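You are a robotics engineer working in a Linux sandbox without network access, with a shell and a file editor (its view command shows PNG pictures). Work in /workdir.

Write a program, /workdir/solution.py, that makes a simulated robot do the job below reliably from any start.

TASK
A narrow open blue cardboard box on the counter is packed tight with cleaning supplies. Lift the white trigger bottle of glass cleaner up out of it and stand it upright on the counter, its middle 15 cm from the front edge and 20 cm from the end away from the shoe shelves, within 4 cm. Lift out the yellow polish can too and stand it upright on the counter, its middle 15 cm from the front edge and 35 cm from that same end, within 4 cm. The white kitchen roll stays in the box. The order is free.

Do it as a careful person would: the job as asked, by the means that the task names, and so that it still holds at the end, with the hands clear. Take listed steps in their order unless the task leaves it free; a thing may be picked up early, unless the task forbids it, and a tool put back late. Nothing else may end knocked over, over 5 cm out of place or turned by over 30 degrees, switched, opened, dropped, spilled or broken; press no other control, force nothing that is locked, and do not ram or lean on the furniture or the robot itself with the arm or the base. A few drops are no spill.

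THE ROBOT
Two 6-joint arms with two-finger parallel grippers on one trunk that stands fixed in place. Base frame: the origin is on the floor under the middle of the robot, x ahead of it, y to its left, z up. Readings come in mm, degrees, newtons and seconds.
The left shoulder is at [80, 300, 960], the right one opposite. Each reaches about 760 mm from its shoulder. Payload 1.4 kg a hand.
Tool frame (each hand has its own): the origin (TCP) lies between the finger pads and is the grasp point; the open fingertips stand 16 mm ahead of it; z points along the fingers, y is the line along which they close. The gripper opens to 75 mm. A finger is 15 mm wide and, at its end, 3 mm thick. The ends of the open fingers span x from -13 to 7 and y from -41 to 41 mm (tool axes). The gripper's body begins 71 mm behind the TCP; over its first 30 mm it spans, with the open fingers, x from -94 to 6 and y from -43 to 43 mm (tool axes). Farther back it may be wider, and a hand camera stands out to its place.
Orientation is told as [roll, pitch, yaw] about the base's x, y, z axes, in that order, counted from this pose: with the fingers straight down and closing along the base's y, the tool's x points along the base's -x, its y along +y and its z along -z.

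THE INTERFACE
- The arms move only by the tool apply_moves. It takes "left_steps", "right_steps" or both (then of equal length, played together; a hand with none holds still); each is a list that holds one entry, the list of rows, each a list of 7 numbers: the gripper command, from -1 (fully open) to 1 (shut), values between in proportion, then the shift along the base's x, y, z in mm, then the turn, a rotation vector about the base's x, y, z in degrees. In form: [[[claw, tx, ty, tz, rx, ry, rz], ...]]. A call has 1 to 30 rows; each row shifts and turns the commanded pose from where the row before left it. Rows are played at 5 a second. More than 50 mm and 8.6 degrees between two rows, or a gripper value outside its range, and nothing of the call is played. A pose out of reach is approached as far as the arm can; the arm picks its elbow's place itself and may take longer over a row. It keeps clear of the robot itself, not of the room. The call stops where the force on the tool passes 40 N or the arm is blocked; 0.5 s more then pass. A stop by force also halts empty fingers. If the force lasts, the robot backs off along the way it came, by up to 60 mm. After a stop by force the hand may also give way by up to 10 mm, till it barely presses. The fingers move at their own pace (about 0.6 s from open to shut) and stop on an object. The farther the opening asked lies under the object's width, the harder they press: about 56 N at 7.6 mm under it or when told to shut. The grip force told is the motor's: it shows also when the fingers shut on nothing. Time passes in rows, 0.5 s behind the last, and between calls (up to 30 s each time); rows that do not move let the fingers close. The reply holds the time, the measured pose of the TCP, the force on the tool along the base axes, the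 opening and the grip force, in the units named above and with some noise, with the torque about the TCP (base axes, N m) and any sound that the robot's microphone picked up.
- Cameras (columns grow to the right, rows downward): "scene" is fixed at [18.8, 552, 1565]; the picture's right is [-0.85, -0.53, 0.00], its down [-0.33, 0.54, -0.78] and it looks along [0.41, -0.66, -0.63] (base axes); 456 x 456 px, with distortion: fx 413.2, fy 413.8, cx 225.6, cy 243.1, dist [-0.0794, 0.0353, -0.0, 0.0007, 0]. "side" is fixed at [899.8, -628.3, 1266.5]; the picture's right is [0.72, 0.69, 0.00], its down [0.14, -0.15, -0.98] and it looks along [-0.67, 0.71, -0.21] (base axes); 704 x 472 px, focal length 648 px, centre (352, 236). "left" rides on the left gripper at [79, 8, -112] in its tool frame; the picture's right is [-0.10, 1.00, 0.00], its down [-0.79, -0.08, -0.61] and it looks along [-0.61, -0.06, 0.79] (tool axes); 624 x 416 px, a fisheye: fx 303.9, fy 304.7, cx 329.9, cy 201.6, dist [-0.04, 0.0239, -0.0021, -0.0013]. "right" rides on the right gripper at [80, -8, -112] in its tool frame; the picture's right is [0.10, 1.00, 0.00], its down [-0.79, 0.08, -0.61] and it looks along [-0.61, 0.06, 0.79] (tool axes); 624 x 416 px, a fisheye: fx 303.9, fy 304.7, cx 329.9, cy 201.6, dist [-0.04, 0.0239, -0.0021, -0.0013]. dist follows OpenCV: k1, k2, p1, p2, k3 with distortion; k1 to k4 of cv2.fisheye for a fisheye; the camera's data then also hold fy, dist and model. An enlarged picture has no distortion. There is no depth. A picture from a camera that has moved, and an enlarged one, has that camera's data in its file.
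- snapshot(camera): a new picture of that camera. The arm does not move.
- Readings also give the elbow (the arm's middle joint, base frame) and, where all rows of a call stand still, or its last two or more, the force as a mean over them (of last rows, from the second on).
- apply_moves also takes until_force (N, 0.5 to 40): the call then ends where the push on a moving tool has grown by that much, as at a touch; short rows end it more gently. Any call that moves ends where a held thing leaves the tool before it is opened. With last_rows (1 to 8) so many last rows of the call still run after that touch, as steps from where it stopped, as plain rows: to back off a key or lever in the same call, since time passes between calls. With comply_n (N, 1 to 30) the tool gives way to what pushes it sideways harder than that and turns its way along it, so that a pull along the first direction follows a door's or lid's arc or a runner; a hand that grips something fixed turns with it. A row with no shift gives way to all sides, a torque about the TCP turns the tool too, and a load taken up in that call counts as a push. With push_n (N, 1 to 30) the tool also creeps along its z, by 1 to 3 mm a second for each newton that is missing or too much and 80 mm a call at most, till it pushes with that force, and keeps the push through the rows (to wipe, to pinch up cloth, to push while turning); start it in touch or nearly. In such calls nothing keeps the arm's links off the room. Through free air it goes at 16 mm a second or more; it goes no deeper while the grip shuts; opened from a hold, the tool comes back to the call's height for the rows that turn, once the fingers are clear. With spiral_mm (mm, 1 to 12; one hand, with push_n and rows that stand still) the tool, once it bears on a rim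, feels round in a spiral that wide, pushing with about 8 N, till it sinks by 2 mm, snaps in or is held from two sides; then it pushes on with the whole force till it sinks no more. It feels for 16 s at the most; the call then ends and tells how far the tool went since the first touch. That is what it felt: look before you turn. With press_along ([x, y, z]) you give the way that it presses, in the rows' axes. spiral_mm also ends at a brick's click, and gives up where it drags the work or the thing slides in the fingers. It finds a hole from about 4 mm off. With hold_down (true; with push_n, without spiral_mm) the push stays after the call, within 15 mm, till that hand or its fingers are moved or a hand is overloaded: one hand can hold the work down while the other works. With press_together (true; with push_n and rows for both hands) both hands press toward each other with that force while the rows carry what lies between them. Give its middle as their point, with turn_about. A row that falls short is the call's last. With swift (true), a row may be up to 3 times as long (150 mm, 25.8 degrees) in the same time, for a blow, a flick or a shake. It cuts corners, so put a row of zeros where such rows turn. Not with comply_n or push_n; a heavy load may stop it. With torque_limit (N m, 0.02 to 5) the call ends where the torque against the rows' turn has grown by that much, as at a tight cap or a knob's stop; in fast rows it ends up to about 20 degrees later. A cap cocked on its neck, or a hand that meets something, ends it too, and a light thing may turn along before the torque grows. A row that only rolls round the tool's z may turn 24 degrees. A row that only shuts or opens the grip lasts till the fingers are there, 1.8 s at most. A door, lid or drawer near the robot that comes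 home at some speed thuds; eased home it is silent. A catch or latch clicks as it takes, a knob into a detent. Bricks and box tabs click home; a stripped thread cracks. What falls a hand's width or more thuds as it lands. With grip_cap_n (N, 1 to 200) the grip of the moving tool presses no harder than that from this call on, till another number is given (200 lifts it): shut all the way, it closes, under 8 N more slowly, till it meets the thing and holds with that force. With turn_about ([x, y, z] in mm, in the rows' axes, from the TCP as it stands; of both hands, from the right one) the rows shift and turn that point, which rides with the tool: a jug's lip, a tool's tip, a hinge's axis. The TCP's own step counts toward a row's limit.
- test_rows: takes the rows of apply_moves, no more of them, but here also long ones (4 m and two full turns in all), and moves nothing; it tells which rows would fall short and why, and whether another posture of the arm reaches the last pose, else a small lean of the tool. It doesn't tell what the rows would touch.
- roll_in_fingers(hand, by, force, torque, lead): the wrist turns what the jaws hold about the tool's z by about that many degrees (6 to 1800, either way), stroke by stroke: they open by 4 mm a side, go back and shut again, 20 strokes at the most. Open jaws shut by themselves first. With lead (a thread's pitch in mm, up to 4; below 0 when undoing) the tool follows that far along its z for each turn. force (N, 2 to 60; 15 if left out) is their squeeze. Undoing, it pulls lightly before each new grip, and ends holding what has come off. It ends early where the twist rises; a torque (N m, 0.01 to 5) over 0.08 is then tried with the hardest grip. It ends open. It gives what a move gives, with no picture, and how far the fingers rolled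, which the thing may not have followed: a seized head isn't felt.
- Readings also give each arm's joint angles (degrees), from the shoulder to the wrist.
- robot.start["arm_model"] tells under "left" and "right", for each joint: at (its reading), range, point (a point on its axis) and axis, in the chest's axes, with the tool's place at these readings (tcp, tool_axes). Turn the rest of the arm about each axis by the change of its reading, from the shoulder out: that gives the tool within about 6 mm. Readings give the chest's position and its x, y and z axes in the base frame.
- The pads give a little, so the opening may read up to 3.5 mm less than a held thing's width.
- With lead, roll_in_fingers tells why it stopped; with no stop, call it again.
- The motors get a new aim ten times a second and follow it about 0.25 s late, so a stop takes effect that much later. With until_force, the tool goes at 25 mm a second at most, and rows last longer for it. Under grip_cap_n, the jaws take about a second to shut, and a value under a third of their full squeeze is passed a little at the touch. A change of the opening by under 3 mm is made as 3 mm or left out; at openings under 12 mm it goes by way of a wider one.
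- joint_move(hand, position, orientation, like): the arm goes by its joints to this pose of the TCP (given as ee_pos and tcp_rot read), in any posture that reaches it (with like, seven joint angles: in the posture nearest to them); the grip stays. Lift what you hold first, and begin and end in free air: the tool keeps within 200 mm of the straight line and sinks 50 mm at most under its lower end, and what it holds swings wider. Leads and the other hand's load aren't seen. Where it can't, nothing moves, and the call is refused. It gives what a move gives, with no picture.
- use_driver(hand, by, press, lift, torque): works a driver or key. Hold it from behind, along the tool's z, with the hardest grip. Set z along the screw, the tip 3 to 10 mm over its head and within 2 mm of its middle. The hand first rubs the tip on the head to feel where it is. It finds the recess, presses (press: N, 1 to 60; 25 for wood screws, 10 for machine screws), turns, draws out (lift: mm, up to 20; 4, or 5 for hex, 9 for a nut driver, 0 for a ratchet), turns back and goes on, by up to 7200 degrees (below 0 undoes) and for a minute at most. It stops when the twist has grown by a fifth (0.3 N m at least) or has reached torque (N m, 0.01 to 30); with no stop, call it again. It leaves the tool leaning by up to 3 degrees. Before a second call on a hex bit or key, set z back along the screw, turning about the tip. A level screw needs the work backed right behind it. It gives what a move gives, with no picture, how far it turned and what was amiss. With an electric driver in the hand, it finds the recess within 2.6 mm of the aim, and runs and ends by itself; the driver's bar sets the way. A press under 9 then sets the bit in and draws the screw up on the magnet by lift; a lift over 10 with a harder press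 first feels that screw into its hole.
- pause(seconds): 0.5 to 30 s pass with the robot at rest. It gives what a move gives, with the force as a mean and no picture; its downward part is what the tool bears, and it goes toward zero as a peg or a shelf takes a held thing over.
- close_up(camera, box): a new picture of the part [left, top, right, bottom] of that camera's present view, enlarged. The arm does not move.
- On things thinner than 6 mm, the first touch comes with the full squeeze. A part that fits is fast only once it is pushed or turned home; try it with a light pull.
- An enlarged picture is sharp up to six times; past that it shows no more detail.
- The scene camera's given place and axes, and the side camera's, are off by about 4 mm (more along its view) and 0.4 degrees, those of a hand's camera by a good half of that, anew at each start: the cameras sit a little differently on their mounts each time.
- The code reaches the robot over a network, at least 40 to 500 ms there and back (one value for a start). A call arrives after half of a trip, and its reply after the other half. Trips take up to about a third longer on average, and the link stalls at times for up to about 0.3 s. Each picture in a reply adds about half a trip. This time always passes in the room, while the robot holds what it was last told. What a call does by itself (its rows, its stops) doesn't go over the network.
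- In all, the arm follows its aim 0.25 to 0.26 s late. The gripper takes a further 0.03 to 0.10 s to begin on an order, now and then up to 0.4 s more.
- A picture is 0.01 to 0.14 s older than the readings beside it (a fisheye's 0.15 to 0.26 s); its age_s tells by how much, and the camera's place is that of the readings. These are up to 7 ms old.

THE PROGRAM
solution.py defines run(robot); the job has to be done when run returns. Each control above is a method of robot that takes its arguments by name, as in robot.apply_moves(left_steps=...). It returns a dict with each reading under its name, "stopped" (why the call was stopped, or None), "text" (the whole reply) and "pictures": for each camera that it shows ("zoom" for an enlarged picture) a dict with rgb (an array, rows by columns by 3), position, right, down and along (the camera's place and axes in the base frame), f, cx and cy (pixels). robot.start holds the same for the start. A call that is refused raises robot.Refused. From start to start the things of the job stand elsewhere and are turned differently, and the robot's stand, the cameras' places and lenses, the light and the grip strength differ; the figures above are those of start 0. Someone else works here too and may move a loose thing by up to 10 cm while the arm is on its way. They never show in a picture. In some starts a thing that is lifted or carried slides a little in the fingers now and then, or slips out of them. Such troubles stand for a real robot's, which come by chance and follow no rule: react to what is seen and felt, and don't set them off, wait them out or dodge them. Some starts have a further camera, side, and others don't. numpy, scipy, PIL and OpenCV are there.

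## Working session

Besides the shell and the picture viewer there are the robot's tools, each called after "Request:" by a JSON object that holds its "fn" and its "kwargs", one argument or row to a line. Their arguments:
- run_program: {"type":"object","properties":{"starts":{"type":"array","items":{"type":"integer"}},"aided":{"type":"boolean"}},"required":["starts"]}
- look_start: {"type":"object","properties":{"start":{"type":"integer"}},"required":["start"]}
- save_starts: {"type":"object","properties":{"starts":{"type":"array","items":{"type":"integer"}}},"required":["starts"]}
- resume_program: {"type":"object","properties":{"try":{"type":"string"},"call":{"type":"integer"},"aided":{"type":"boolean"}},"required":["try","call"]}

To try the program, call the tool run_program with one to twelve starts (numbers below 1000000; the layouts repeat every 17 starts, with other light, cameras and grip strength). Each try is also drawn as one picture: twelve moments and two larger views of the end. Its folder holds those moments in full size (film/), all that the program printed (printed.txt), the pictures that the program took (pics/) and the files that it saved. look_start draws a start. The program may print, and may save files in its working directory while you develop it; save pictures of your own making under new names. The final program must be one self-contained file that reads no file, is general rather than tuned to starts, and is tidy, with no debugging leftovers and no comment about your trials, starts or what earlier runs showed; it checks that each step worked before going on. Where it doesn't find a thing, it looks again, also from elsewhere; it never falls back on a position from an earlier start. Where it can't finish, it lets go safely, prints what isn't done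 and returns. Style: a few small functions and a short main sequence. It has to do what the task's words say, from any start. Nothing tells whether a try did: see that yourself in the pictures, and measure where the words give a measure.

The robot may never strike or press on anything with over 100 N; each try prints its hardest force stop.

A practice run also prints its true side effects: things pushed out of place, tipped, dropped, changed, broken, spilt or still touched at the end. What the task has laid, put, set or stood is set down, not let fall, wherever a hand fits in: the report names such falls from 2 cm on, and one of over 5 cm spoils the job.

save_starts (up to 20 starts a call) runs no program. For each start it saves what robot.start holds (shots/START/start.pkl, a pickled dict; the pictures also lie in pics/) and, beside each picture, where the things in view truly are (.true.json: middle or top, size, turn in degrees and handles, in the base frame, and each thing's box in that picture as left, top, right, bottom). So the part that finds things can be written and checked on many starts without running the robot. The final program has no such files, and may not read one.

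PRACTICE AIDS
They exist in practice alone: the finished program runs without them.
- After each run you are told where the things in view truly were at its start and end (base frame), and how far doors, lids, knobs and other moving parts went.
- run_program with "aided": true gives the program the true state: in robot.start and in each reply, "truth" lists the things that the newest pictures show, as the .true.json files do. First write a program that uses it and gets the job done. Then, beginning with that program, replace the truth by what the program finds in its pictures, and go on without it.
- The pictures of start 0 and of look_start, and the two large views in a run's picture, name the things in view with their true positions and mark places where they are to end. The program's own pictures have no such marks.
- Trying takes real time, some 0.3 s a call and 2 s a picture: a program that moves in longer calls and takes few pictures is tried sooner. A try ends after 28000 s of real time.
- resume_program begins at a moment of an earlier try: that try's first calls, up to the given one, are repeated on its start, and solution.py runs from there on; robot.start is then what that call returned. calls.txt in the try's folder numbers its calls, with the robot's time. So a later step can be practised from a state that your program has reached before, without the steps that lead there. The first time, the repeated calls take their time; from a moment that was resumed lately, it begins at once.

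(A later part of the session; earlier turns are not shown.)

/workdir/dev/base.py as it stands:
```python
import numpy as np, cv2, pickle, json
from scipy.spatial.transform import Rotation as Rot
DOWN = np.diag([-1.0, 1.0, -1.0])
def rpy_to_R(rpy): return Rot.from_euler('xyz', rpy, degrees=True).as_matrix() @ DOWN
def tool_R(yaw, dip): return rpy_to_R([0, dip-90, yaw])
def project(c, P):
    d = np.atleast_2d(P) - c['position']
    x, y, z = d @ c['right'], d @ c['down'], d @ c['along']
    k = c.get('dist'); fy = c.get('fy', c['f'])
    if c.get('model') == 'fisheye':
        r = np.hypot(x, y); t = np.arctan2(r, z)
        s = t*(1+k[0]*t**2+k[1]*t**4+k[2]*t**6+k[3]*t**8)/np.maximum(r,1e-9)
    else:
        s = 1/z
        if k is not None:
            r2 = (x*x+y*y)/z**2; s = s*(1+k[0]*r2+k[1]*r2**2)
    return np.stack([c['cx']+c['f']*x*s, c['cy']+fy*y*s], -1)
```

```bash
cd /workdir/runs/005_start3; ls . pics film; cat calls.txt | cut -c1-150; head -5 printed.txt | cut -c1-300; python3 - <<'E'
import pickle,cv2,numpy as np
L=pickle.load(open('log.pkl','rb'))
Z=[r['pictures']['zoom'] for t,r in L if t=='zoom']
for z in Z: print(z['rgb'].shape,{k:v for k,v in z.items() if k!='rgb'})
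ims=[cv2.resize(z['rgb'][:,:,::-1],(int(z['rgb'].shape[1]*640/z['rgb'].shape[0]),640),interpolation=cv2.INTER_CUBIC) for z in Z]
cv2.imwrite('/workdir/my/z.png',np.hstack([ims[0],ims[2],ims[4]]))
S=[list(r['pictures'].values())[0] for t,r in L if t=='snap']
cv2.imwrite('/workdir/my/s.png',np.vstack([np.hstack([s['rgb'][:,:,::-1] for s in S[:3]]),np.hstack([s['rgb'][:,:,::-1] for s in S[3:]])]))
print([k for k in L[8][1] ])
for t,r in L:
    if t=='snap': print(r.keys()); break
E
```

```text
.:
calls.txt
film
film.png
log.pkl
pics
printed.txt
solution.py

film:
00_0s.png
01_0s.png
02_6s.png
03_6s.png
04_6s.png
05_6s.png
06_13s.png
07_13s.png
08_13s.png
09_13s.png
10_17s.png
11_17s.png

pics:
000_left.json
000_left.png
000_right.json
000_right.png
000_scene.json
000_scene.png
000_side.json
000_side.png
001_zoom.json
001_zoom.png
002_zoom.json
002_zoom.png
003_zoom.json
003_zoom.png
004_zoom.json
004_zoom.png
012_left.json
012_left.png
014_left.json
014_left.png
016_left.json
016_left.png
017_zoom.json
017_zoom.png
021_right.json
021_right.png
023_right.json
023_right.png
025_right.json
025_right.png
1 0.1 s close_up
2 0.3 s close_up
3 0.4 s close_up
4 0.6 s close_up
5 1.8 s apply_moves
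6 4.2 s apply_moves
7 6.2 s apply_moves
8 7.0 s apply_moves
9 7.8 s apply_moves
10 8.6 s apply_moves
11 8.7 s snapshot
12 9.8 s apply_moves
13 9.9 s snapshot
14 10.9 s apply_moves
15 11.0 s snapshot
16 11.2 s close_up
17 13.2 s apply_moves
18 14.0 s apply_moves
19 14.1 s snapshot
20 15.8 s apply_moves
21 15.9 s snapshot
22 17.1 s apply_moves
23 17.2 s snapshot
24 17.4 s test_rows
dict_keys(['glass cleaner bottle', 'stock counter', 'furniture polish can', 'kitchen roll', 'dune sandal box', 'top care unit drawer', 'glass cleaner bottle trigger', 'dust cloth', 'lid', 'second care unit drawer', 'right stock cupboard door', 'shoe gauge', 'new hold card', 'crepe suede brush'])
left cmd [253. 378. 945.] err [-1.6 -0.2 -2.8] [-0.2  0.7  0. ] F [0.4, -1.6, -2.5] [-18.1, -4.3, 0.0, 117.5, 67.2, 90.4, -17.9] None [] 1.8
t: 1.8
left_ee_pos: [251.0, 377.9, 942.1]
left_tcp_rot: [0.2, 0.5, 0.2]
(456, 456, 3) {'position': array([1028. ,  380. , 1538.4]), 'right': array([-0.5279,  0.8493,  0.    ]), 'down': array([ 0.4154,  0.2582, -0.8723]), 'along': array([-0.7408, -0.4605, -0.4891]), 'f': 1478.2, 'cx': 34.7, 'cy': 7.1, 'age_s': 0.027}
(456, 456, 3) {'position': array([1028. ,  380. , 1538.4]), 'right': array([-0.5279,  0.8493,  0.    ]), 'down': array([ 0.4154,  0.2582, -0.8723]), 'along': array([-0.7408, -0.4605, -0.4891]), 'f': 865.9, 'cx': 140.4, 'cy': 41.4, 'age_s': 0.053}
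(472, 704, 3) {'position': array([ 942. , -575.4, 1342.9]), 'right': array([0.6687, 0.7436, 0.    ]), 'down': array([ 0.2503, -0.2251, -0.9416]), 'along': array([-0.7001,  0.6296, -0.3367]), 'f': 1912.8, 'cx': -202.6, 'cy': 342.2, 'age_s': 0.05}
(472, 704, 3) {'position': array([ 942. , -575.4, 1342.9]), 'right': array([0.6687, 0.7436, 0.    ]), 'down': array([ 0.2503, -0.2251, -0.9416]), 'along': array([-0.7001,  0.6296, -0.3367]), 'f': 1062.7, 'cx': 127.1, 'cy': 208.1, 'age_s': 0.053}
(472, 704, 3) {'position': array([ 942. , -575.4, 1342.9]), 'right': array([0.6687, 0.7436, 0.    ]), 'down': array([ 0.2503, -0.2251, -0.9416]), 'along': array([-0.7001,  0.6296, -0.3367]), 'f': 1150.6, 'cx': 175.4, 'cy': 338.9, 'age_s': 0.036}
['stopped', 'text', 't', 'left_ee_pos', 'left_tcp_rot', 'left_ft_force', 'left_mean force', 'left_torque', 'left_grip_width', 'left_grasp_force', 'left_joint angles', 'left_elbow', 'right_ee_pos', 'right_tcp_rot', 'right_ft_force', 'right_mean force', 'right_torque', 'right_grip_width', 'right_grasp_force', 'right_joint angles', 'right_elbow', "left joints allow a turn about the tool's z of", 'chest position', 'chest axes', 'truth', 'pictures']
dict_keys(['stopped', 'text', 'taken', 'truth', 'pictures'])
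```

View /workdir/my/z.png

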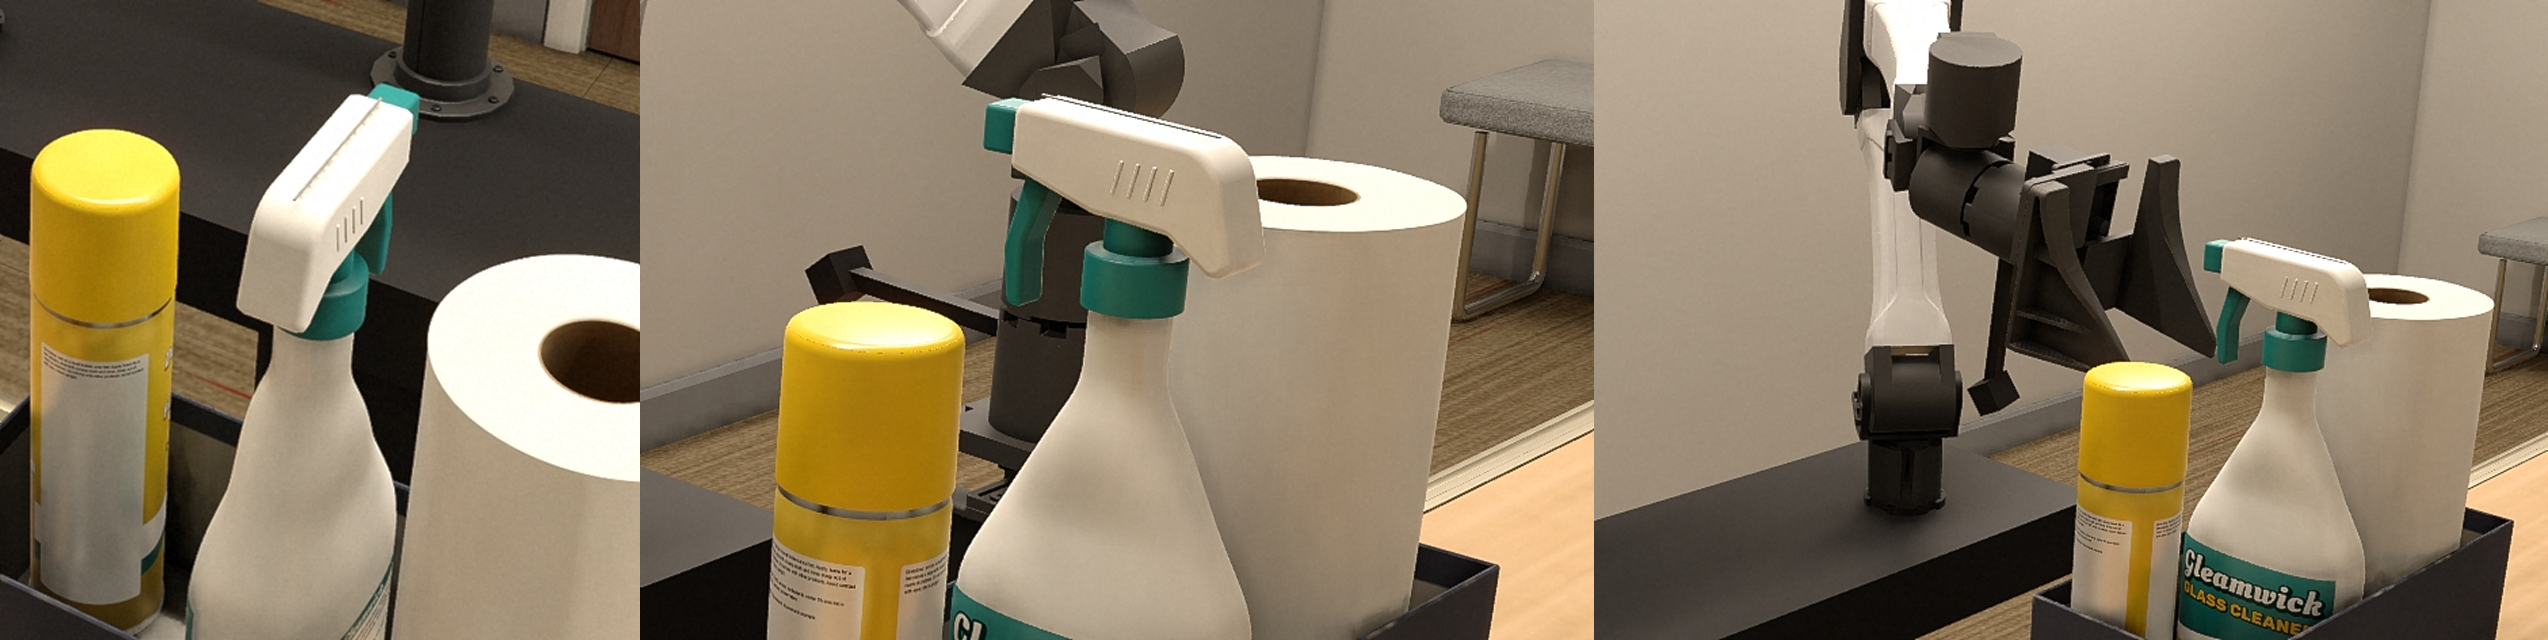

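View /workdir/my/s.png

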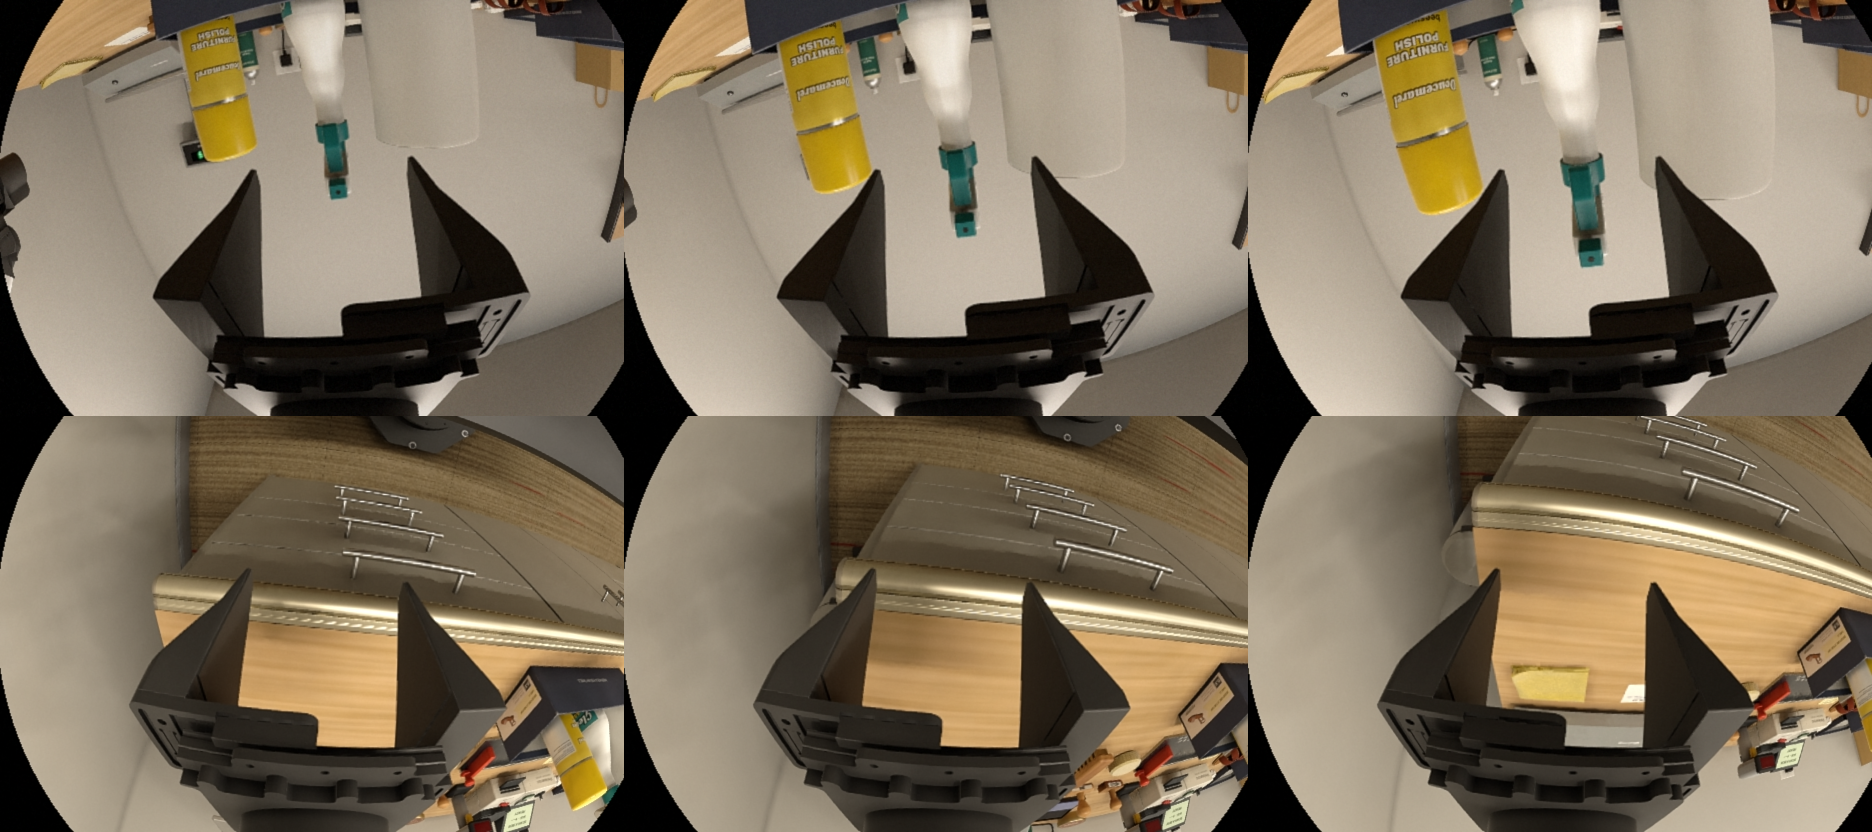

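```bash
cd /workdir; cat > /tmp/a.py <<'E'
import sys; sys.path.insert(0,'/workdir/dev')
from base import *
L=pickle.load(open('runs/005_start3/log.pkl','rb'))
Z=[r['pictures']['zoom'] for t,r in L if t=='zoom']
z=Z[2]; k=472/640
def hit(c,u,v,axis,val):
    d=c['along']+c['right']*(u-c['cx'])/c['f']+c['down']*(v-c['cy'])/c['f']
    return c['position']+d*(val-c['position'][axis])/d[axis]
def P(n,u,v,y): print(n,np.round(hit(z,(u-640)*k,v*k,1,y)-[497,159,0],1))
P('can top c',875,327,59)
P('collar top c',1136,255,159);P('collar bot c',1133,305,159)
P('collar L',1083,275,159);P('collar R',1188,285,159)
P('neck L',1086,340,159);P('neck R',1170,345,159)
P('noz tl',986,108,159-8);P('noz bl',984,148,159-8);P('noz br',1012,153,159-8)
P('head tl',1022,104,159-13);P('head bl',1013,165,159-13);P('head tr',1215,155,159-13);P('head br',1225,278,159-13);P('head mid bot',1170,232,159-13)
P('trig bl',1005,300,159-7);P('trig br',1020,305,159-7);P('trig knee',1005,250,159-7);P('trig top',1027,180,159-7)
print('mm/px', np.linalg.norm(z['position']-[497,159,1110])/z['f']*k)
S=[list(r['pictures'].values())[0] for t,r in L if t=='snap']
ims=[]
for s in S:
    im=s['rgb'][:,:,::-1].copy()
    def dr(Ps,col=(0,0,255)):
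        uv=project(s,np.array(Ps,float)); cv2.polylines(im,[np.int32(uv*16)],False,col,1,cv2.LINE_AA,4)
    a=np.linspace(0,2*np.pi,60)
    def circ(x,y,z,r): dr(np.c_[x+r*np.cos(a),y+r*np.sin(a),z+0*a])
    circ(472,59,1110,28.5);circ(472,59,1058,28.5);circ(500,258,1124,56);circ(497,159,1095,17)
    t=np.linspace(0,1,50)
    dr(np.c_[370+0*t,-500+1000*t,890+0*t]);dr(np.c_[370+500*t,-500+0*t,890+0*t]);dr(np.c_[437+0*t,24+300*t,985+0*t])
    ims.append(im)
cv2.imwrite('my/s.png',np.vstack([np.hstack(ims[:3]),np.hstack(ims[3:])]))
for t,r in L:
    if t=='snap': print(r['truth'][:2]); break
E
python3 /tmp/a.py
```

```text
can top c [ -23.7 -100.  1111.8]
collar top c [   4.1   -0.  1122.4]
collar bot c [   4.9    0.  1105.6]
collar L [ -14.8    0.  1111.8]
collar R [  23.8    0.  1116.4]
neck L [ -11.3    0.  1090. ]
neck R [  19.8    0.  1095.3]
noz tl [ -52.7   -8.  1163.2]
noz bl [ -52.2   -8.  1149.7]
noz br [ -41.    -8.  1149.8]
head tl [ -35.5  -13.  1167.9]
head bl [ -36.9  -13.  1147.3]
head tr [  35.5  -13.  1162.9]
head br [  43.6  -13.  1125.3]
head mid bot [  23.  -13. 1136.]
trig bl [ -39.5   -7.  1099.2]
trig br [ -33.4   -7.  1098.7]
trig knee [ -41.2   -7.  1116.3]
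trig top [ -35.    -7.  1141.6]
mm/px 0.34304280011473903
[{'name': 'glass cleaner bottle', 'centre': [497.0, 159.0, 1029.0], 'size': [111.0, 58.0, 270.0], 'yaw': 0.0, 'tilt': 0, 'foot_top_z': [894.0, 1164.0]}, {'name': 'furniture polish can', 'centre': [472.0, 59.0, 991.0], 'size': [57.0, 57.0, 195.0], 'yaw': -128.0, 'tilt': 0, 'foot_top_z': [894.0, 1089.0]}]
```

View /workdir/my/s.png

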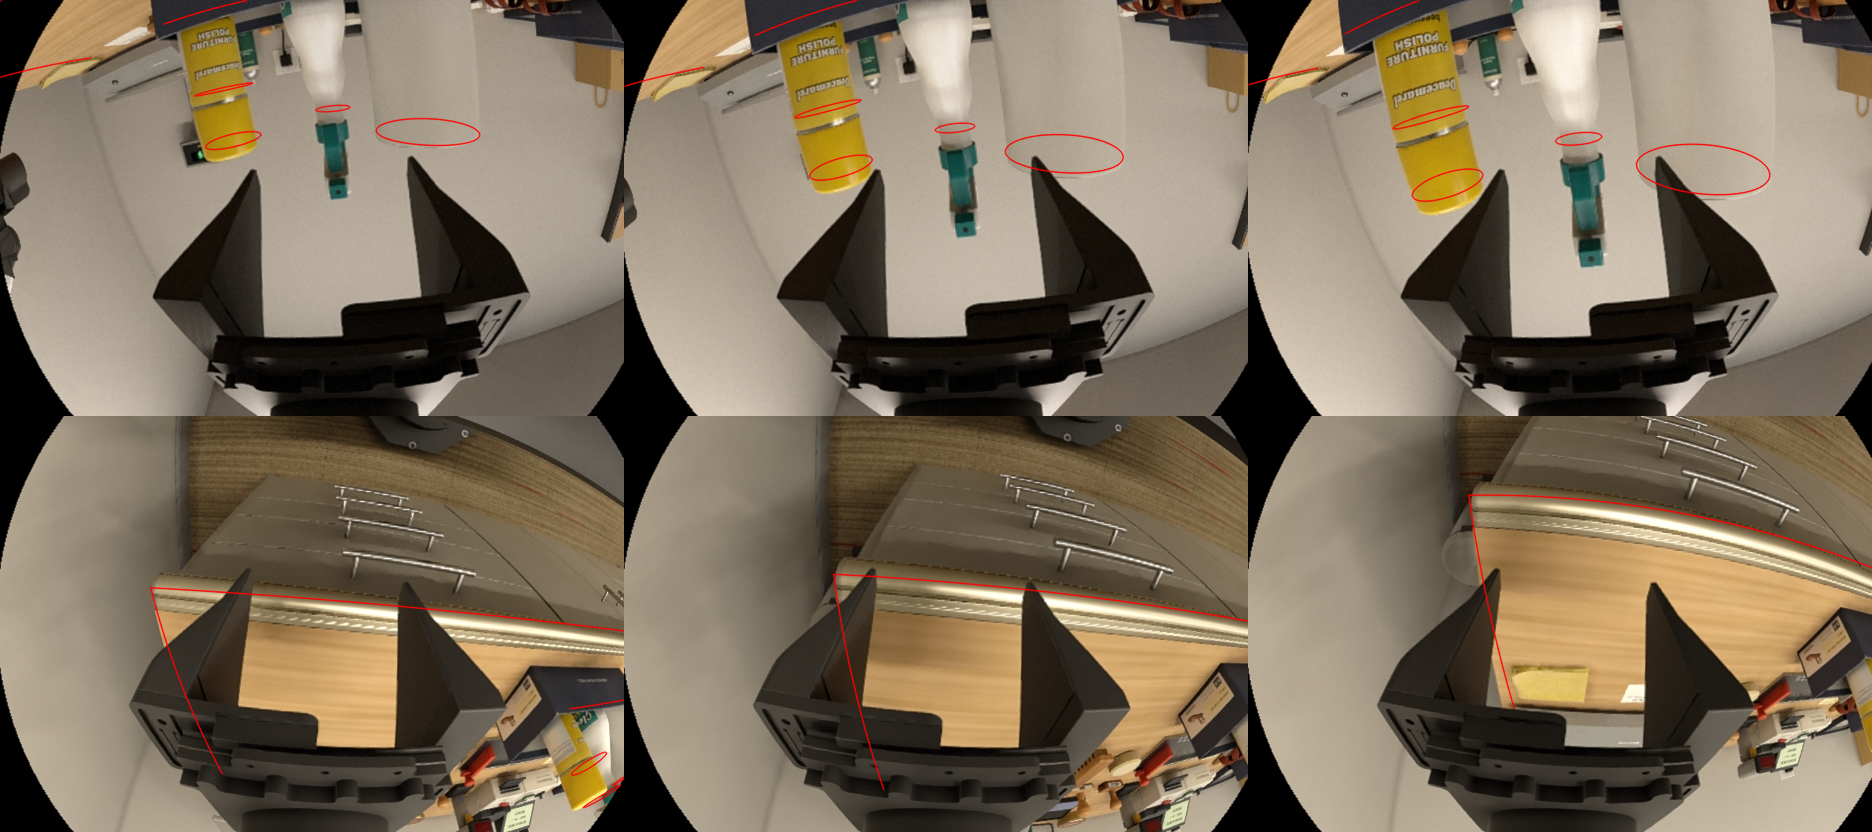

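```bash
cd /workdir; cat dev/base.py > solution.py; cat >> solution.py <<'E'
LOG=[]
SIDE={'left':1,'right':-1}
def stretch(hand,p,R):
    w = np.asarray(p,float) - 44*R[:,0] - 166.3*R[:,2] - [60,300*SIDE[hand],960]
    out = np.array([w[0],w[1],0])/np.hypot(w[0],w[1])
    link = np.array([R[:,2]@out, R[2,2]]); link/=np.linalg.norm(link)
    return np.linalg.norm(np.array([w@out-20,w[2]])-74*link)/516
def azim(hand,p): return np.degrees(np.arctan2(p[1]-300*SIDE[hand],p[0]-60))
class Arm:
    def __init__(s,robot,hand): s.robot,s.hand,s.r,s.grip=robot,hand,robot.start,-1.0
    @property
    def p(s): return np.array(s.r[s.hand+'_ee_pos'])
    @property
    def R(s): return rpy_to_R(s.r[s.hand+'_tcp_rot'])
    def play(s,rows,tag='',**kw):
        s.r=r=s.robot.apply_moves(**{s.hand+'_steps':[[[float(v) for v in x] for x in rows]]},**kw); h=s.hand
        print(f"{r['t']:5.1f} {h[0]} {tag:8s}",r[h+'_ee_pos'],r[h+'_tcp_rot'],'F',r[h+'_ft_force'],'w',r[h+'_grip_width'],r[h+'_grasp_force'],r['stopped'] or '',[l for l in r['text'].split('\n') if ':' not in l or 'sound' in l] or '')
        LOG.append((tag,h,r))
    def go(s,p,R=None,step=30,tag='',**kw):
        R=s.R if R is None else R
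        d=np.asarray(p,float)-s.p; rv=Rot.from_matrix(R@s.R.T).as_rotvec(degrees=True)
        n=int(min(30,max(1,np.ceil(np.linalg.norm(d)/step),np.ceil(np.linalg.norm(rv)/6))))
        s.play([[s.grip,*(d/n),*(rv/n)]]*n,tag,**kw)
    def settle(s,p,R,tag='',step=30,tol=2.5):
        s.go(p,R,step,tag)
        for i in range(2):
            if np.linalg.norm(s.p-p)<tol: break
            s.go(p,R,step,'  fix')
    def jaws(s,g,n=2):
        s.play([[v,0,0,0,0,0,0] for v in np.linspace(s.grip,g,n+1)[1:]]+[[g,0,0,0,0,0,0]],'jaws'); s.grip=g
    def look(s,tag):
        r=s.robot.snapshot(camera=s.hand); r['reading']=s.r; LOG.append(('snap '+tag,s.hand,r))
        T={t['name']:t for t in r['truth']}
        print('      look',tag,[(n[:9],T[n]['centre'],T[n]['yaw'],T[n]['tilt']) for n in (B,C) if n in T])
        TR.update(T); return T
B,C='glass cleaner bottle','furniture polish can'
TR={}
def grasp_of(n):
    t=TR[n]; c=np.array(t['centre'])
    if n==B: return np.array([c[0]+3,c[1],t['foot_top_z'][0]+251]), t['yaw'], 3
    return np.array([c[0],c[1],t['foot_top_z'][0]+131]), 0, 15
def pick(a,n):
    for d in (150,90,40,0):
        g,yaw,dip=grasp_of(n); f=np.array([np.cos(np.radians(yaw)),np.sin(np.radians(yaw)),0])
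        a.settle(g-f*d,tool_R(yaw,dip),f'app{d}',step=30 if d>100 else 15)
        a.look(f'{n[:5]} app{d}')
    a.jaws(1,4); a.look(n[:5]+' held')
    return g,yaw,dip
def place(a,n,xy,z,yaw,dip):
    R=tool_R(yaw,dip)
    a.settle([*xy,z+25],R,'carry',step=20); a.look(n[:5]+' over')
    for i in range(8):
        a.go(a.p+[0,0,-5],None,2.5,'down')
        if a.r['stopped']: break
        if a.p[2]<z+6: 
            k=locals().get('k',0)+1
            if k>=3: break
    a.look(n[:5]+' down')
    a.jaws(-1,6); a.look(n[:5]+' open')
    f=np.array([np.cos(np.radians(yaw)),np.sin(np.radians(yaw)),0])
    a.go(a.p-130*f,R,20,'back'); a.look(n[:5]+' away')
def home(a):
    y=-20*SIDE[a.hand]; f=np.array([np.cos(np.radians(y)),np.sin(np.radians(y)),0])
    a.go(np.array([60,300*SIDE[a.hand],1130])+235*f,tool_R(y,10),tag='home')
def run(robot):
    try: main(robot)
    finally: pickle.dump(LOG, open('log.pkl','wb'))
def main(robot):
    TR.update({t['name']:t for t in robot.start['truth']}); LOG.append(('start','',robot.start))
    L,Rr=Arm(robot,'left'),Arm(robot,'right')
    for a in (L,Rr):
        p=a.p; a.go([min(p[0]-20,280),p[1],max(p[2],1000)],tool_R(0,60),tag='unfold')
    home(L); L.look('survey')
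    Rr.go([280,-330,1100],tool_R(0,65),tag='view'); Rr.look('corner far')
    top=TR['stock counter']['top']; F,E=top[0]-390,top[1]-1010
    for dx,dy,z,dip in ((20,60,1010,70),(30,30,940,60),(60,0,940,75)):
        Rr.settle([F+dx,E+dy,z],tool_R(0,dip),'corner'); Rr.look('corner near')
    Rr.go([280,-330,1100],tool_R(0,65),tag='view'); home(Rr)
    for n,dy in ((B,200),(C,350)):
        goal=np.array([F+150,E+dy])
        g,yaw,dip=pick(L,n)
        L.settle(g+[0,0,115],tool_R(yaw,dip),'lift',step=12); L.look(n[:5]+' lifted')
        bx=TR['dune sandal box']['centre']
        L.settle([g[0],bx[1]-150-60,g[2]+115],tool_R(yaw,dip),'out',step=20); L.look(n[:5]+' out')
        z=g[2]-4
        az=azim('left',goal); st=stretch('left',[*goal,z+25],tool_R(az,dip)); print('stretch',st)
        if st<0.965:
            L.settle([g[0],bx[1]-150-70,z+25],tool_R(yaw,dip),'lower',step=20)
            place(L,n,goal,z,az,dip); home(L)
        else:
            place(L,n,[F+130,min(bx[1]-150-80,0)],z,0,dip); home(L); 
            g,yaw,dip=pick(Rr,n)
            Rr.settle(g+[0,0,25],tool_R(yaw,dip),'lift',step=10)
            place(Rr,n,goal,g[2],yaw,dip); home(Rr)
    print('goals',F+150,E+200,E+350)
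E
```

```text
(no output)
```

Request:
{"fn": "run_program", "kwargs": {
  "starts": [12],
  "aided": true
}}

```text
start 12: the program ran to its end; ended at 141 s after 129 calls; force stops 0; side effects: box c2 was pushed out of place; picture: runs/006_start12/film.png
truly, at the start (base frame, mm): glass cleaner bottle middle [598.0, 257.0, 1029.0], turned 0.0 degrees; stock counter top [860.0, 560.0, 890.0], turned -90.0 degrees; furniture polish can middle [625.0, 178.0, 991.0], turned 156.0 degrees; kitchen roll middle [600.0, 356.0, 1009.0], turned -90.0 degrees; dune sandal box middle [600.0, 272.0, 937.0], turned 0.0 degrees; glass cleaner bottle trigger middle [561.0, 257.0, 1119.0], turned to -0.0 degrees (shut 0.0, open 20.0); lid middle [625.0, 178.0, 1084.0], turned 156.0 degrees; top care unit drawer middle [701.0, -120.0, 761.0], slid to 0.0 (shut 0.0, open 465.0); shoe gauge middle [795.0, 280.0, 910.0], turned -90.0 degrees; dust cloth middle [805.0, -345.0, 893.0], its own corners [[739.0, -291.0, 891.0], [738.0, -296.0, 893.0], [741.0, -296.0, 894.0], [745.0, -291.0, 896.0]], 27% lying open; right stock cupboard door middle [509.0, 378.0, 479.0], turned to 0.0 degrees (shut 0.0, open 108.0); second care unit drawer middle [701.0, -120.0, 610.0], slid to 0.0 (shut 0.0, open 465.0)
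truly, at the end (base frame, mm): glass cleaner bottle middle [618.0, 38.0, 1029.0], turned -16.0 degrees; stock counter top [860.0, 560.0, 890.0], turned -90.0 degrees; furniture polish can middle [569.0, -51.0, 993.0], turned 148.0 degrees; kitchen roll middle [654.0, 129.0, 1009.0], turned -106.0 degrees; lid middle [523.0, -50.0, 1073.0], turned 147.0 degrees; glass cleaner bottle trigger middle [583.0, 48.0, 1119.0], turned to -0.0 degrees (shut 0.0, open 20.0)
truly, parts that move: glass cleaner bottle trigger turns from 0 (shut) to 20 (open) degrees: -0 at the start, -0 to -0 on the way, -0 at the end; top care unit drawer slides from 0 (shut) to 465 (open) mm: 0 at the start, 0 to 0 on the way, 0 at the end; right stock cupboard door turns from 0 (shut) to 108 (open) degrees: 0 at the start, 0 to 0 on the way, 0 at the end; second care unit drawer slides from 0 (shut) to 465 (open) mm: 0 at the start, 0 to 0 on the way, 0 at the end; parcel scale tare button slides from 0 (shut) to 2 (open) mm: -0 at the start, -0 to -0 on the way, -0 at the end; gauge slider slides from 0 (shut) to 100 (open) mm: -0 at the start, -0 to -0 on the way, -0 at the end; scanner trigger slides from 0 (shut) to 5 (open) mm: -0 at the start, -0 to -0 on the way, -0 at the end; printer power switch turns from -12 (shut) to 12 (open) degrees: 12 at the start, 12 to 12 on the way, 12 at the end
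ix    [628.1, 67.4, 1143.4] [0.3, -75.9, 0.8] F [4.4, 1.4, 2.8] w 53.8 50.6  
      look furni out [('glass cle', [594.0, 186.0, 1029.0], -3.0, 0), ('furniture', [619.0, 74.0, 1049.0], 150.0, 5)]
stretch 0.9426394859529731
116.5 l lower    [633.7, 49.3, 1087.0] [-16.2, -80.7, 16.3] F [4.5, 2.3, 3.7] w 54.2 51.0  
117.8 l   fix    [632.2, 49.4, 1085.6] [-18.0, -80.9, 17.8] F [5.8, 1.4, 9.3] w 54.2 51.4  
119.5 l   fix    [633.8, 56.5, 1087.4] [-8.3, -81.4, 9.5] F [0.1, 0.2, 0.7] w 54.2 51.4 stopped in row 3 (left hand): the arm was blocked; the commanded pose is now the measured one 
121.9 l carry    [645.0, -67.2, 1086.7] [10.1, -79.5, -39.5] F [-11.8, 12.4, 0.8] w 54.0 51.3  
123.6 l   fix    [641.3, -87.6, 1089.5] [16.3, -80.9, -47.5] F [5.9, -4.4, 2.4] w 53.8 51.0 stopped in row 3 (left hand): the arm was blocked; the commanded pose is now the measured one 
124.8 l   fix    [635.7, -90.4, 1087.9] [15.1, -81.8, -48.2] F [5.8, -1.4, 7.3] w 53.8 50.9  
      look furni over [('glass cle', [618.0, 39.0, 1029.0], -16.0, 0), ('furniture', [626.0, -74.0, 993.0], 113.0, 5)]
126.0 l down     [634.9, -89.9, 1087.3] [15.3, -82.2, -48.8] F [-4.9, 5.6, 0.8] w 53.8 50.1  
127.0 l down     [635.1, -90.1, 1087.5] [15.7, -82.4, -49.1] F [6.4, -1.4, 6.6] w 53.8 50.7  
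128.0 l down     [635.5, -90.3, 1087.4] [17.1, -83.2, -50.5] F [5.7, -1.9, 7.2] w 53.8 50.6  
129.1 l down     [635.7, -90.5, 1087.4] [18.5, -83.7, -51.9] F [6.3, -1.9, 7.6] w 53.8 50.8  
130.1 l down     [635.8, -90.5, 1087.1] [20.0, -84.2, -53.4] F [3.6, -0.4, 7.1] w 53.8 50.2  
131.1 l down     [636.4, -90.8, 1086.6] [22.5, -84.8, -55.9] F [3.3, -0.7, 8.1] w 53.8 50.1  
132.1 l down     [636.7, -90.9, 1086.7] [26.1, -85.6, -59.4] F [5.2, -0.5, 8.2] w 53.8 51.0  
133.1 l down     [637.2, -91.3, 1086.7] [30.0, -86.1, -63.3] F [3.3, -0.3, 9.5] w 53.8 50.2  
      look furni down [('glass cle', [618.0, 38.0, 1029.0], -16.0, 0), ('furniture', [627.0, -75.0, 993.0], 111.0, 4)]
135.8 l jaws     [628.2, -95.5, 1039.1] [1.4, -79.6, -36.6] F [-8.2, 8.8, 0.9] w 75.1 0.2  
      look furni open [('glass cle', [618.0, 38.0, 1029.0], -16.0, 0), ('furniture', [623.0, -74.0, 994.0], 117.0, 5)]
137.9 l back     [513.7, -29.4, 998.0] [-2.6, -69.6, -34.7] F [6.0, -3.8, 0.8] w 75.1 0.1  
      look furni away [('glass cle', [618.0, 38.0, 1029.0], -16.0, 0), ('furniture', [569.0, -51.0, 993.0], 148.0, 30)]
141.3 l home     [279.6, 218.2, 1132.5] [-4.0, -80.3, -16.4] F [0.0, -2.1, -2.8] w 75.1 0.0  
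goals 620.0 -250.0 -100.0
```

```bash
cd /workdir/runs/006_start12; cut -c1-190 printed.txt | head -150 | grep -v "  fix" | sed 's/glass cle/B/g; s/furniture/C/g; s/\.0,/,/g; s/  */ /g' | head -105
```

```text
 1.8 l unfold [284.1, 301.7, 1002.6] [-0.1, -30.7, 0.0] F [1, -0.2, 0.5] w 75.1 0.1 
 3.6 r unfold [282.4, -302.4, 1001.6] [0, -30.3, -0.2] F [1.8, 0.2, 0.8] w 75.1 0.0 
 6.1 l home [274.9, 218.9, 1127.4] [-2.3, -78.8, -17.8] F [2.2, 2.7, 5.2] w 75.1 0.1 
 look survey [('B', [598, 257, 1029.0], 0, 0), ('C', [625, 178, 991.0], 156, 0)]
 7.7 r view [275.9, -329.8, 1096.5] [0, -24.9, -0.1] F [-2.4, 2.4, -5.2] w 75.1 0.1 
 look corner far [('B', [598, 257, 1029.0], 0, 0), ('C', [625, 178, 991.0], 156, 0)]
 10.1 r corner [490, -388.7, 1013.3] [0, -20.2, 0.2] F [-11, 2.9, -6.4] w 75.1 0.0 
 look corner near [('B', [598, 257, 1029.0], 0, 0), ('C', [625, 178, 991.0], 156, 0)]
 12.4 r corner [501.4, -421.4, 933.7] [0.1, -29.1, -0.1] F [8.1, -1.1, 1.1] w 75.1 0.1 
 look corner near [('B', [598, 257, 1029.0], 0, 0), ('C', [625, 178, 991.0], 156, 0)]
 14.6 r corner [529.3, -447, 946.0] [0.3, -16.2, -0.3] F [-12.8, 5.2, -3.8] w 75.1 0.0 
 look corner near [('B', [598, 257, 1029.0], 0, 0), ('C', [625, 178, 991.0], 156, 0)]
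 19.2 r view [280.9, -331.2, 1096.8] [0, -24.6, 0.4] F [1.2, -2, 1.1] w 75.1 0.0 
 21.9 r home [278.3, -219.8, 1133.3] [1.9, -79.9, 17.5] F [-0.1, 0.9, 3.8] w 75.1 0.1 
 23.9 l app150 [450.3, 256.1, 1140.3] [9, -86.6, -9.3] F [-3.2, 0.8, 0.0] w 75.1 0.0 
 look glass app150 [('B', [598, 257, 1029.0], 0, 0), ('C', [625, 178, 991.0], 156, 0)]
 26.4 l app90 [509.2, 258, 1143.7] [3.2, -86.6, -2.5] F [-4.2, -0.5, -2.0] w 75.1 0.1 
 look glass app90 [('B', [598, 257, 1029.0], 0, 0), ('C', [625, 178, 991.0], 156, 0)]
 27.9 l app40 [561.4, 257.1, 1146.2] [-0.2, -87.2, 0.1] F [-3.2, -0.1, -0.8] w 75.1 0.0 
 look glass app40 [('B', [598, 257, 1029.0], 0, 0), ('C', [625, 178, 991.0], 156, 0)]
 29.3 l app0 [600.8, 256.6, 1147.5] [-8.8, -87.5, 8.9] F [-6.7, -0.3, -3.6] w 75.1 0.1 
 look glass app0 [('B', [598, 257, 1029.0], 0, 0), ('C', [625, 178, 991.0], 156, 0)]
 32.7 l jaws [602.3, 256.9, 1147.6] [-7, -87.4, 6.8] F [-2.2, -0.1, -0.2] w 23.9 51.0 
 look glass held [('B', [598, 256, 1029.0], 0, 0), ('C', [625, 178, 991.0], 156, 0)]
 35.9 l lift [606.3, 256, 1247.1] [0.2, -85.4, -0.3] F [-0.2, -0.1, -0.2] w 0.0 38.9 stopped in row 10 (left hand): the held thing left the tool; the commanded pose is now the measured
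 look glass lifted [('B', [590, 259, 1029.0], 0, 0), ('C', [625, 178, 991.0], 156, 0)]
 40.5 l out [595.7, 64.2, 1272.8] [-5.8, -88.8, 5.8] F [-8.8, 5.5, -8.6] w 0.0 39.5 
 look glass out [('B', [590, 259, 1029.0], 0, 0), ('C', [625, 178, 991.0], 156, 0)]
stretch 1.141454519304745
 43.5 l carry [599.9, 2.1, 1169.5] [1.1, -86.9, -1.3] F [3.4, -3, 4.5] w 0.0 38.8 
 look glass over [('B', [590, 259, 1029.0], 0, 0), ('C', [625, 178, 991.0], 156, 0)]
 45.5 l down [601.3, -0.5, 1158.6] [5.3, -86.6, -5.1] F [0.7, 0.7, 1.9] w 0.0 39.4 
 46.7 l down [601.4, -1.1, 1151.3] [7.9, -86.4, -7.7] F [0.9, -0.7, 2.1] w 0.0 39.5 
 47.7 l down [601.7, -1.5, 1145.0] [7.5, -86.4, -7.4] F [7, -3.7, 3.6] w 0.0 39.2 
 48.7 l down [601.5, -1.7, 1138.4] [9.5, -86.2, -9.4] F [2.2, -0.9, 1.6] w 0.0 39.8 
 49.7 l down [602.1, -1.7, 1134.1] [9.3, -86.2, -9.1] F [2, -1.6, 1.2] w 0.0 39.3 
 look glass down [('B', [590, 259, 1029.0], 0, 0), ('C', [625, 178, 991.0], 156, 0)]
 52.1 l jaws [601.8, -1.5, 1134.0] [5.7, -86.2, -5.3] F [-0.1, 0.8, -0.4] w 74.9 0.0 
 look glass open [('B', [590, 259, 1029.0], 0, 0), ('C', [625, 178, 991.0], 156, 0)]
 54.3 l back [474.1, -4.4, 1127.3] [10.4, -86.4, -10.7] F [4.1, -4.7, 2.5] w 74.9 0.0 
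 look glass away [('B', [590, 259, 1029.0], 0, 0), ('C', [625, 178, 991.0], 156, 0)]
 57.0 l home [280.4, 220.8, 1132.5] [-5.5, -80.6, -13.8] F [0.4, -1.9, -2.3] w 74.9 0.2 
 60.5 r app150 [407.7, 155, 1146.8] [11.2, -85.6, -6.6] F [-3.3, -11.2, -4.6] w 75.1 0.1 
 look glass app150 [('B', [590, 259, 1029.0], 0, 0), ('C', [625, 178, 991.0], 156, 0)]
 63.1 r app90 [408, 157.1, 1146.2] [10.6, -85.6, -6.0] F [-2.3, -6, -1.7] w 75.1 0.2 
 look glass app90 [('B', [590, 259, 1029.0], 0, 0), ('C', [625, 178, 991.0], 156, 0)]
 65.7 r app40 [407.9, 157.2, 1146.3] [10.7, -85.7, -6.1] F [-1.8, -4.7, -2.2] w 75.1 0.1 
 look glass app40 [('B', [590, 259, 1029.0], 0, 0), ('C', [625, 178, 991.0], 156, 0)]
 68.3 r app0 [407.8, 157.3, 1146.3] [10.8, -85.7, -6.2] F [-1.7, -5.7, -2.8] w 75.1 0.1 
 look glass app0 [('B', [590, 259, 1029.0], 0, 0), ('C', [625, 178, 991.0], 156, 0)]
 71.9 r jaws [408.2, 157.1, 1145.7] [7.2, -85.6, -2.9] F [0.2, -1.8, -0.8] w 0.0 39.2 
 look glass held [('B', [590, 259, 1029.0], 0, 0), ('C', [625, 178, 991.0], 156, 0)]
 72.9 r lift [408.2, 157.1, 1145.6] [7.2, -85.6, -2.9] F [-0.1, -0.6, -0.3] w 0.0 39.4 
 79.8 r carry [616.2, -246.6, 1169.7] [-6.9, -87.2, 6.7] F [-9, -1.9, -5.6] w 0.0 39.9 
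 look glass over [('B', [590, 259, 1029.0], 0, 0), ('C', [625, 178, 991.0], 156, 0)]
 81.8 r down [620.7, -251.7, 1168.5] [-5.1, -87, 5.1] F [-0.3, 0.7, 1.0] w 0.0 39.0 
 82.8 r down [621.2, -251.4, 1164.4] [-5.1, -87.1, 5.1] F [0.3, -0.7, 2.0] w 0.0 39.8 
 83.8 r down [621.3, -251.8, 1159.9] [-5.1, -87.1, 5.0] F [1.9, 0.7, 3.3] w 0.0 38.7 
 84.8 r down [620.9, -251.9, 1154.7] [-5.1, -87.1, 5.0] F [0.4, 0.7, 1.8] w 0.0 39.1 
 85.9 r down [621.3, -251.6, 1150.1] [-5, -87.2, 5.0] F [-0.3, -0.9, 0.4] w 0.0 39.2 
 86.9 r down [621.3, -251.8, 1146.1] [-5, -87.2, 4.9] F [1.9, -0.1, 3.6] w 0.0 40.0 
 87.9 r down [620.8, -251.7, 1141.3] [-4.9, -87.3, 4.9] F [-0.3, 0.9, 2.6] w 0.0 39.5 
 look glass down [('B', [590, 259, 1029.0], 0, 0), ('C', [625, 178, 991.0], 156, 0)]
 90.3 r jaws [621.4, -251.6, 1139.6] [-5.4, -87.3, 5.3] F [-0.1, 0.3, 2.1] w 74.9 0.0 
 look glass open [('B', [590, 259, 1029.0], 0, 0), ('C', [625, 178, 991.0], 156, 0)]
 92.5 r back [494.5, -252.1, 1135.8] [-6.9, -87.1, 7.2] F [5.8, -0.5, 3.1] w 74.9 0.0 
 look glass away [('B', [590, 259, 1029.0], 0, 0), ('C', [625, 178, 991.0], 156, 0)]
 94.8 r home [280.7, -219.7, 1126.9] [1.2, -79.2, 18.5] F [-0.2, -2.5, -3.7] w 74.9 0.0 
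 97.1 l app150 [469.7, 178.9, 1024.2] [2.6, -74.5, -3.0] F [-3.1, 2.3, -0.8] w 74.9 0.0 
 look furni app150 [('B', [590, 259, 1029.0], 0, 0), ('C', [625, 178, 991.0], 156, 0)]
 99.7 l app90 [534.7, 177.6, 1026.2] [-2.3, -75.1, 2.6] F [-5.5, 1.3, -0.3] w 74.9 0.0 
 look furni app90 [('B', [590, 259, 1029.0], 0, 0), ('C', [625, 178, 991.0], 156, 0)]
101.3 l app40 [586.5, 178, 1031.0] [-2.7, -76.2, 2.8] F [-6.1, 1.7, -0.8] w 74.9 0.2 
 look furni app40 [('B', [590, 259, 1029.0], 0, 0), ('C', [625, 178, 991.0], 156, 0)]
103.5 l app0 [624.5, 177.4, 1025.4] [0.6, -75, -0.5] F [-8.3, 1.1, -1.6] w 74.9 0.1 
 look furni app0 [('B', [590, 259, 1029.0], 0, 0), ('C', [625, 178, 991.0], 156, 0)]
105.4 l jaws [625.1, 178, 1025.7] [0, -75.1, -0.1] F [-3.7, 1, 0.5] w 56.2 50.0 
 look furni held [('B', [590, 259, 1029.0], 0, 0), ('C', [625, 177, 992.0], 156, 1)]
108.7 l lift [620.6, 179.4, 1106.9] [4.6, -69.3, -4.6] F [-4.1, 1, -4.9] w 53.8 50.4 
 look furni lifted [('B', [590, 259, 1029.0], 0, 0), ('C', [616, 180, 1039.0], 148, 4)]
112.9 l out [623.4, 90.2, 1160.9] [24.4, -76.4, -20.1] F [-7.4, 7.2, -8.4] w 53.8 50.8 
 look furni out [('B', [594, 186, 1029.0], -3, 0), ('C', [619, 74, 1049.0], 150, 5)]
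stretch 0.9426394859529731
116.5 l lower [633.7, 49.3, 1087.0] [-16.2, -80.7, 16.3] F [4.5, 2.3, 3.7] w 54.2 51.0 
121.9 l carry [645, -67.2, 1086.7] [10.1, -79.5, -39.5] F [-11.8, 12.4, 0.8] w 54.0 51.3 
 look furni over [('B', [618, 39, 1029.0], -16, 0), ('C', [626, -74, 993.0], 113, 5)]
126.0 l down [634.9, -89.9, 1087.3] [15.3, -82.2, -48.8] F [-4.9, 5.6, 0.8] w 53.8 50.1 
127.0 l down [635.1, -90.1, 1087.5] [15.7, -82.4, -49.1] F [6.4, -1.4, 6.6] w 53.8 50.7 
128.0 l down [635.5, -90.3, 1087.4] [17.1, -83.2, -50.5] F [5.7, -1.9, 7.2] w 53.8 50.6 
129.1 l down [635.7, -90.5, 1087.4] [18.5, -83.7, -51.9] F [6.3, -1.9, 7.6] w 53.8 50.8 
130.1 l down [635.8, -90.5, 1087.1] [20, -84.2, -53.4] F [3.6, -0.4, 7.1] w 53.8 50.2 
131.1 l down [636.4, -90.8, 1086.6] [22.5, -84.8, -55.9] F [3.3, -0.7, 8.1] w 53.8 50.1 
132.1 l down [636.7, -90.9, 1086.7] [26.1, -85.6, -59.4] F [5.2, -0.5, 8.2] w 53.8 51.0 
133.1 l down [637.2, -91.3, 1086.7] [30, -86.1, -63.3] F [3.3, -0.3, 9.5] w 53.8 50.2 
 look furni down [('B', [618, 38, 1029.0], -16, 0), ('C', [627, -75, 993.0], 111, 4)]
135.8 l jaws [628.2, -95.5, 1039.1] [1.4, -79.6, -36.6] F [-8.2, 8.8, 0.9] w 75.1 0.2 
 look furni open [('B', [618, 38, 1029.0], -16, 0), ('C', [623, -74, 994.0], 117, 5)]
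137.9 l back [513.7, -29.4, 998.0] [-2.6, -69.6, -34.7] F [6, -3.8, 0.8] w 75.1 0.1 
 look furni away [('B', [618, 38, 1029.0], -16, 0), ('C', [569, -51, 993.0], 148, 30)]
141.3 l home [279.6, 218.2, 1132.5] [-4, -80.3, -16.4] F [0, -2.1, -2.8] w 75.1 0.0 
goals 620.0 -250.0 -100.0
```

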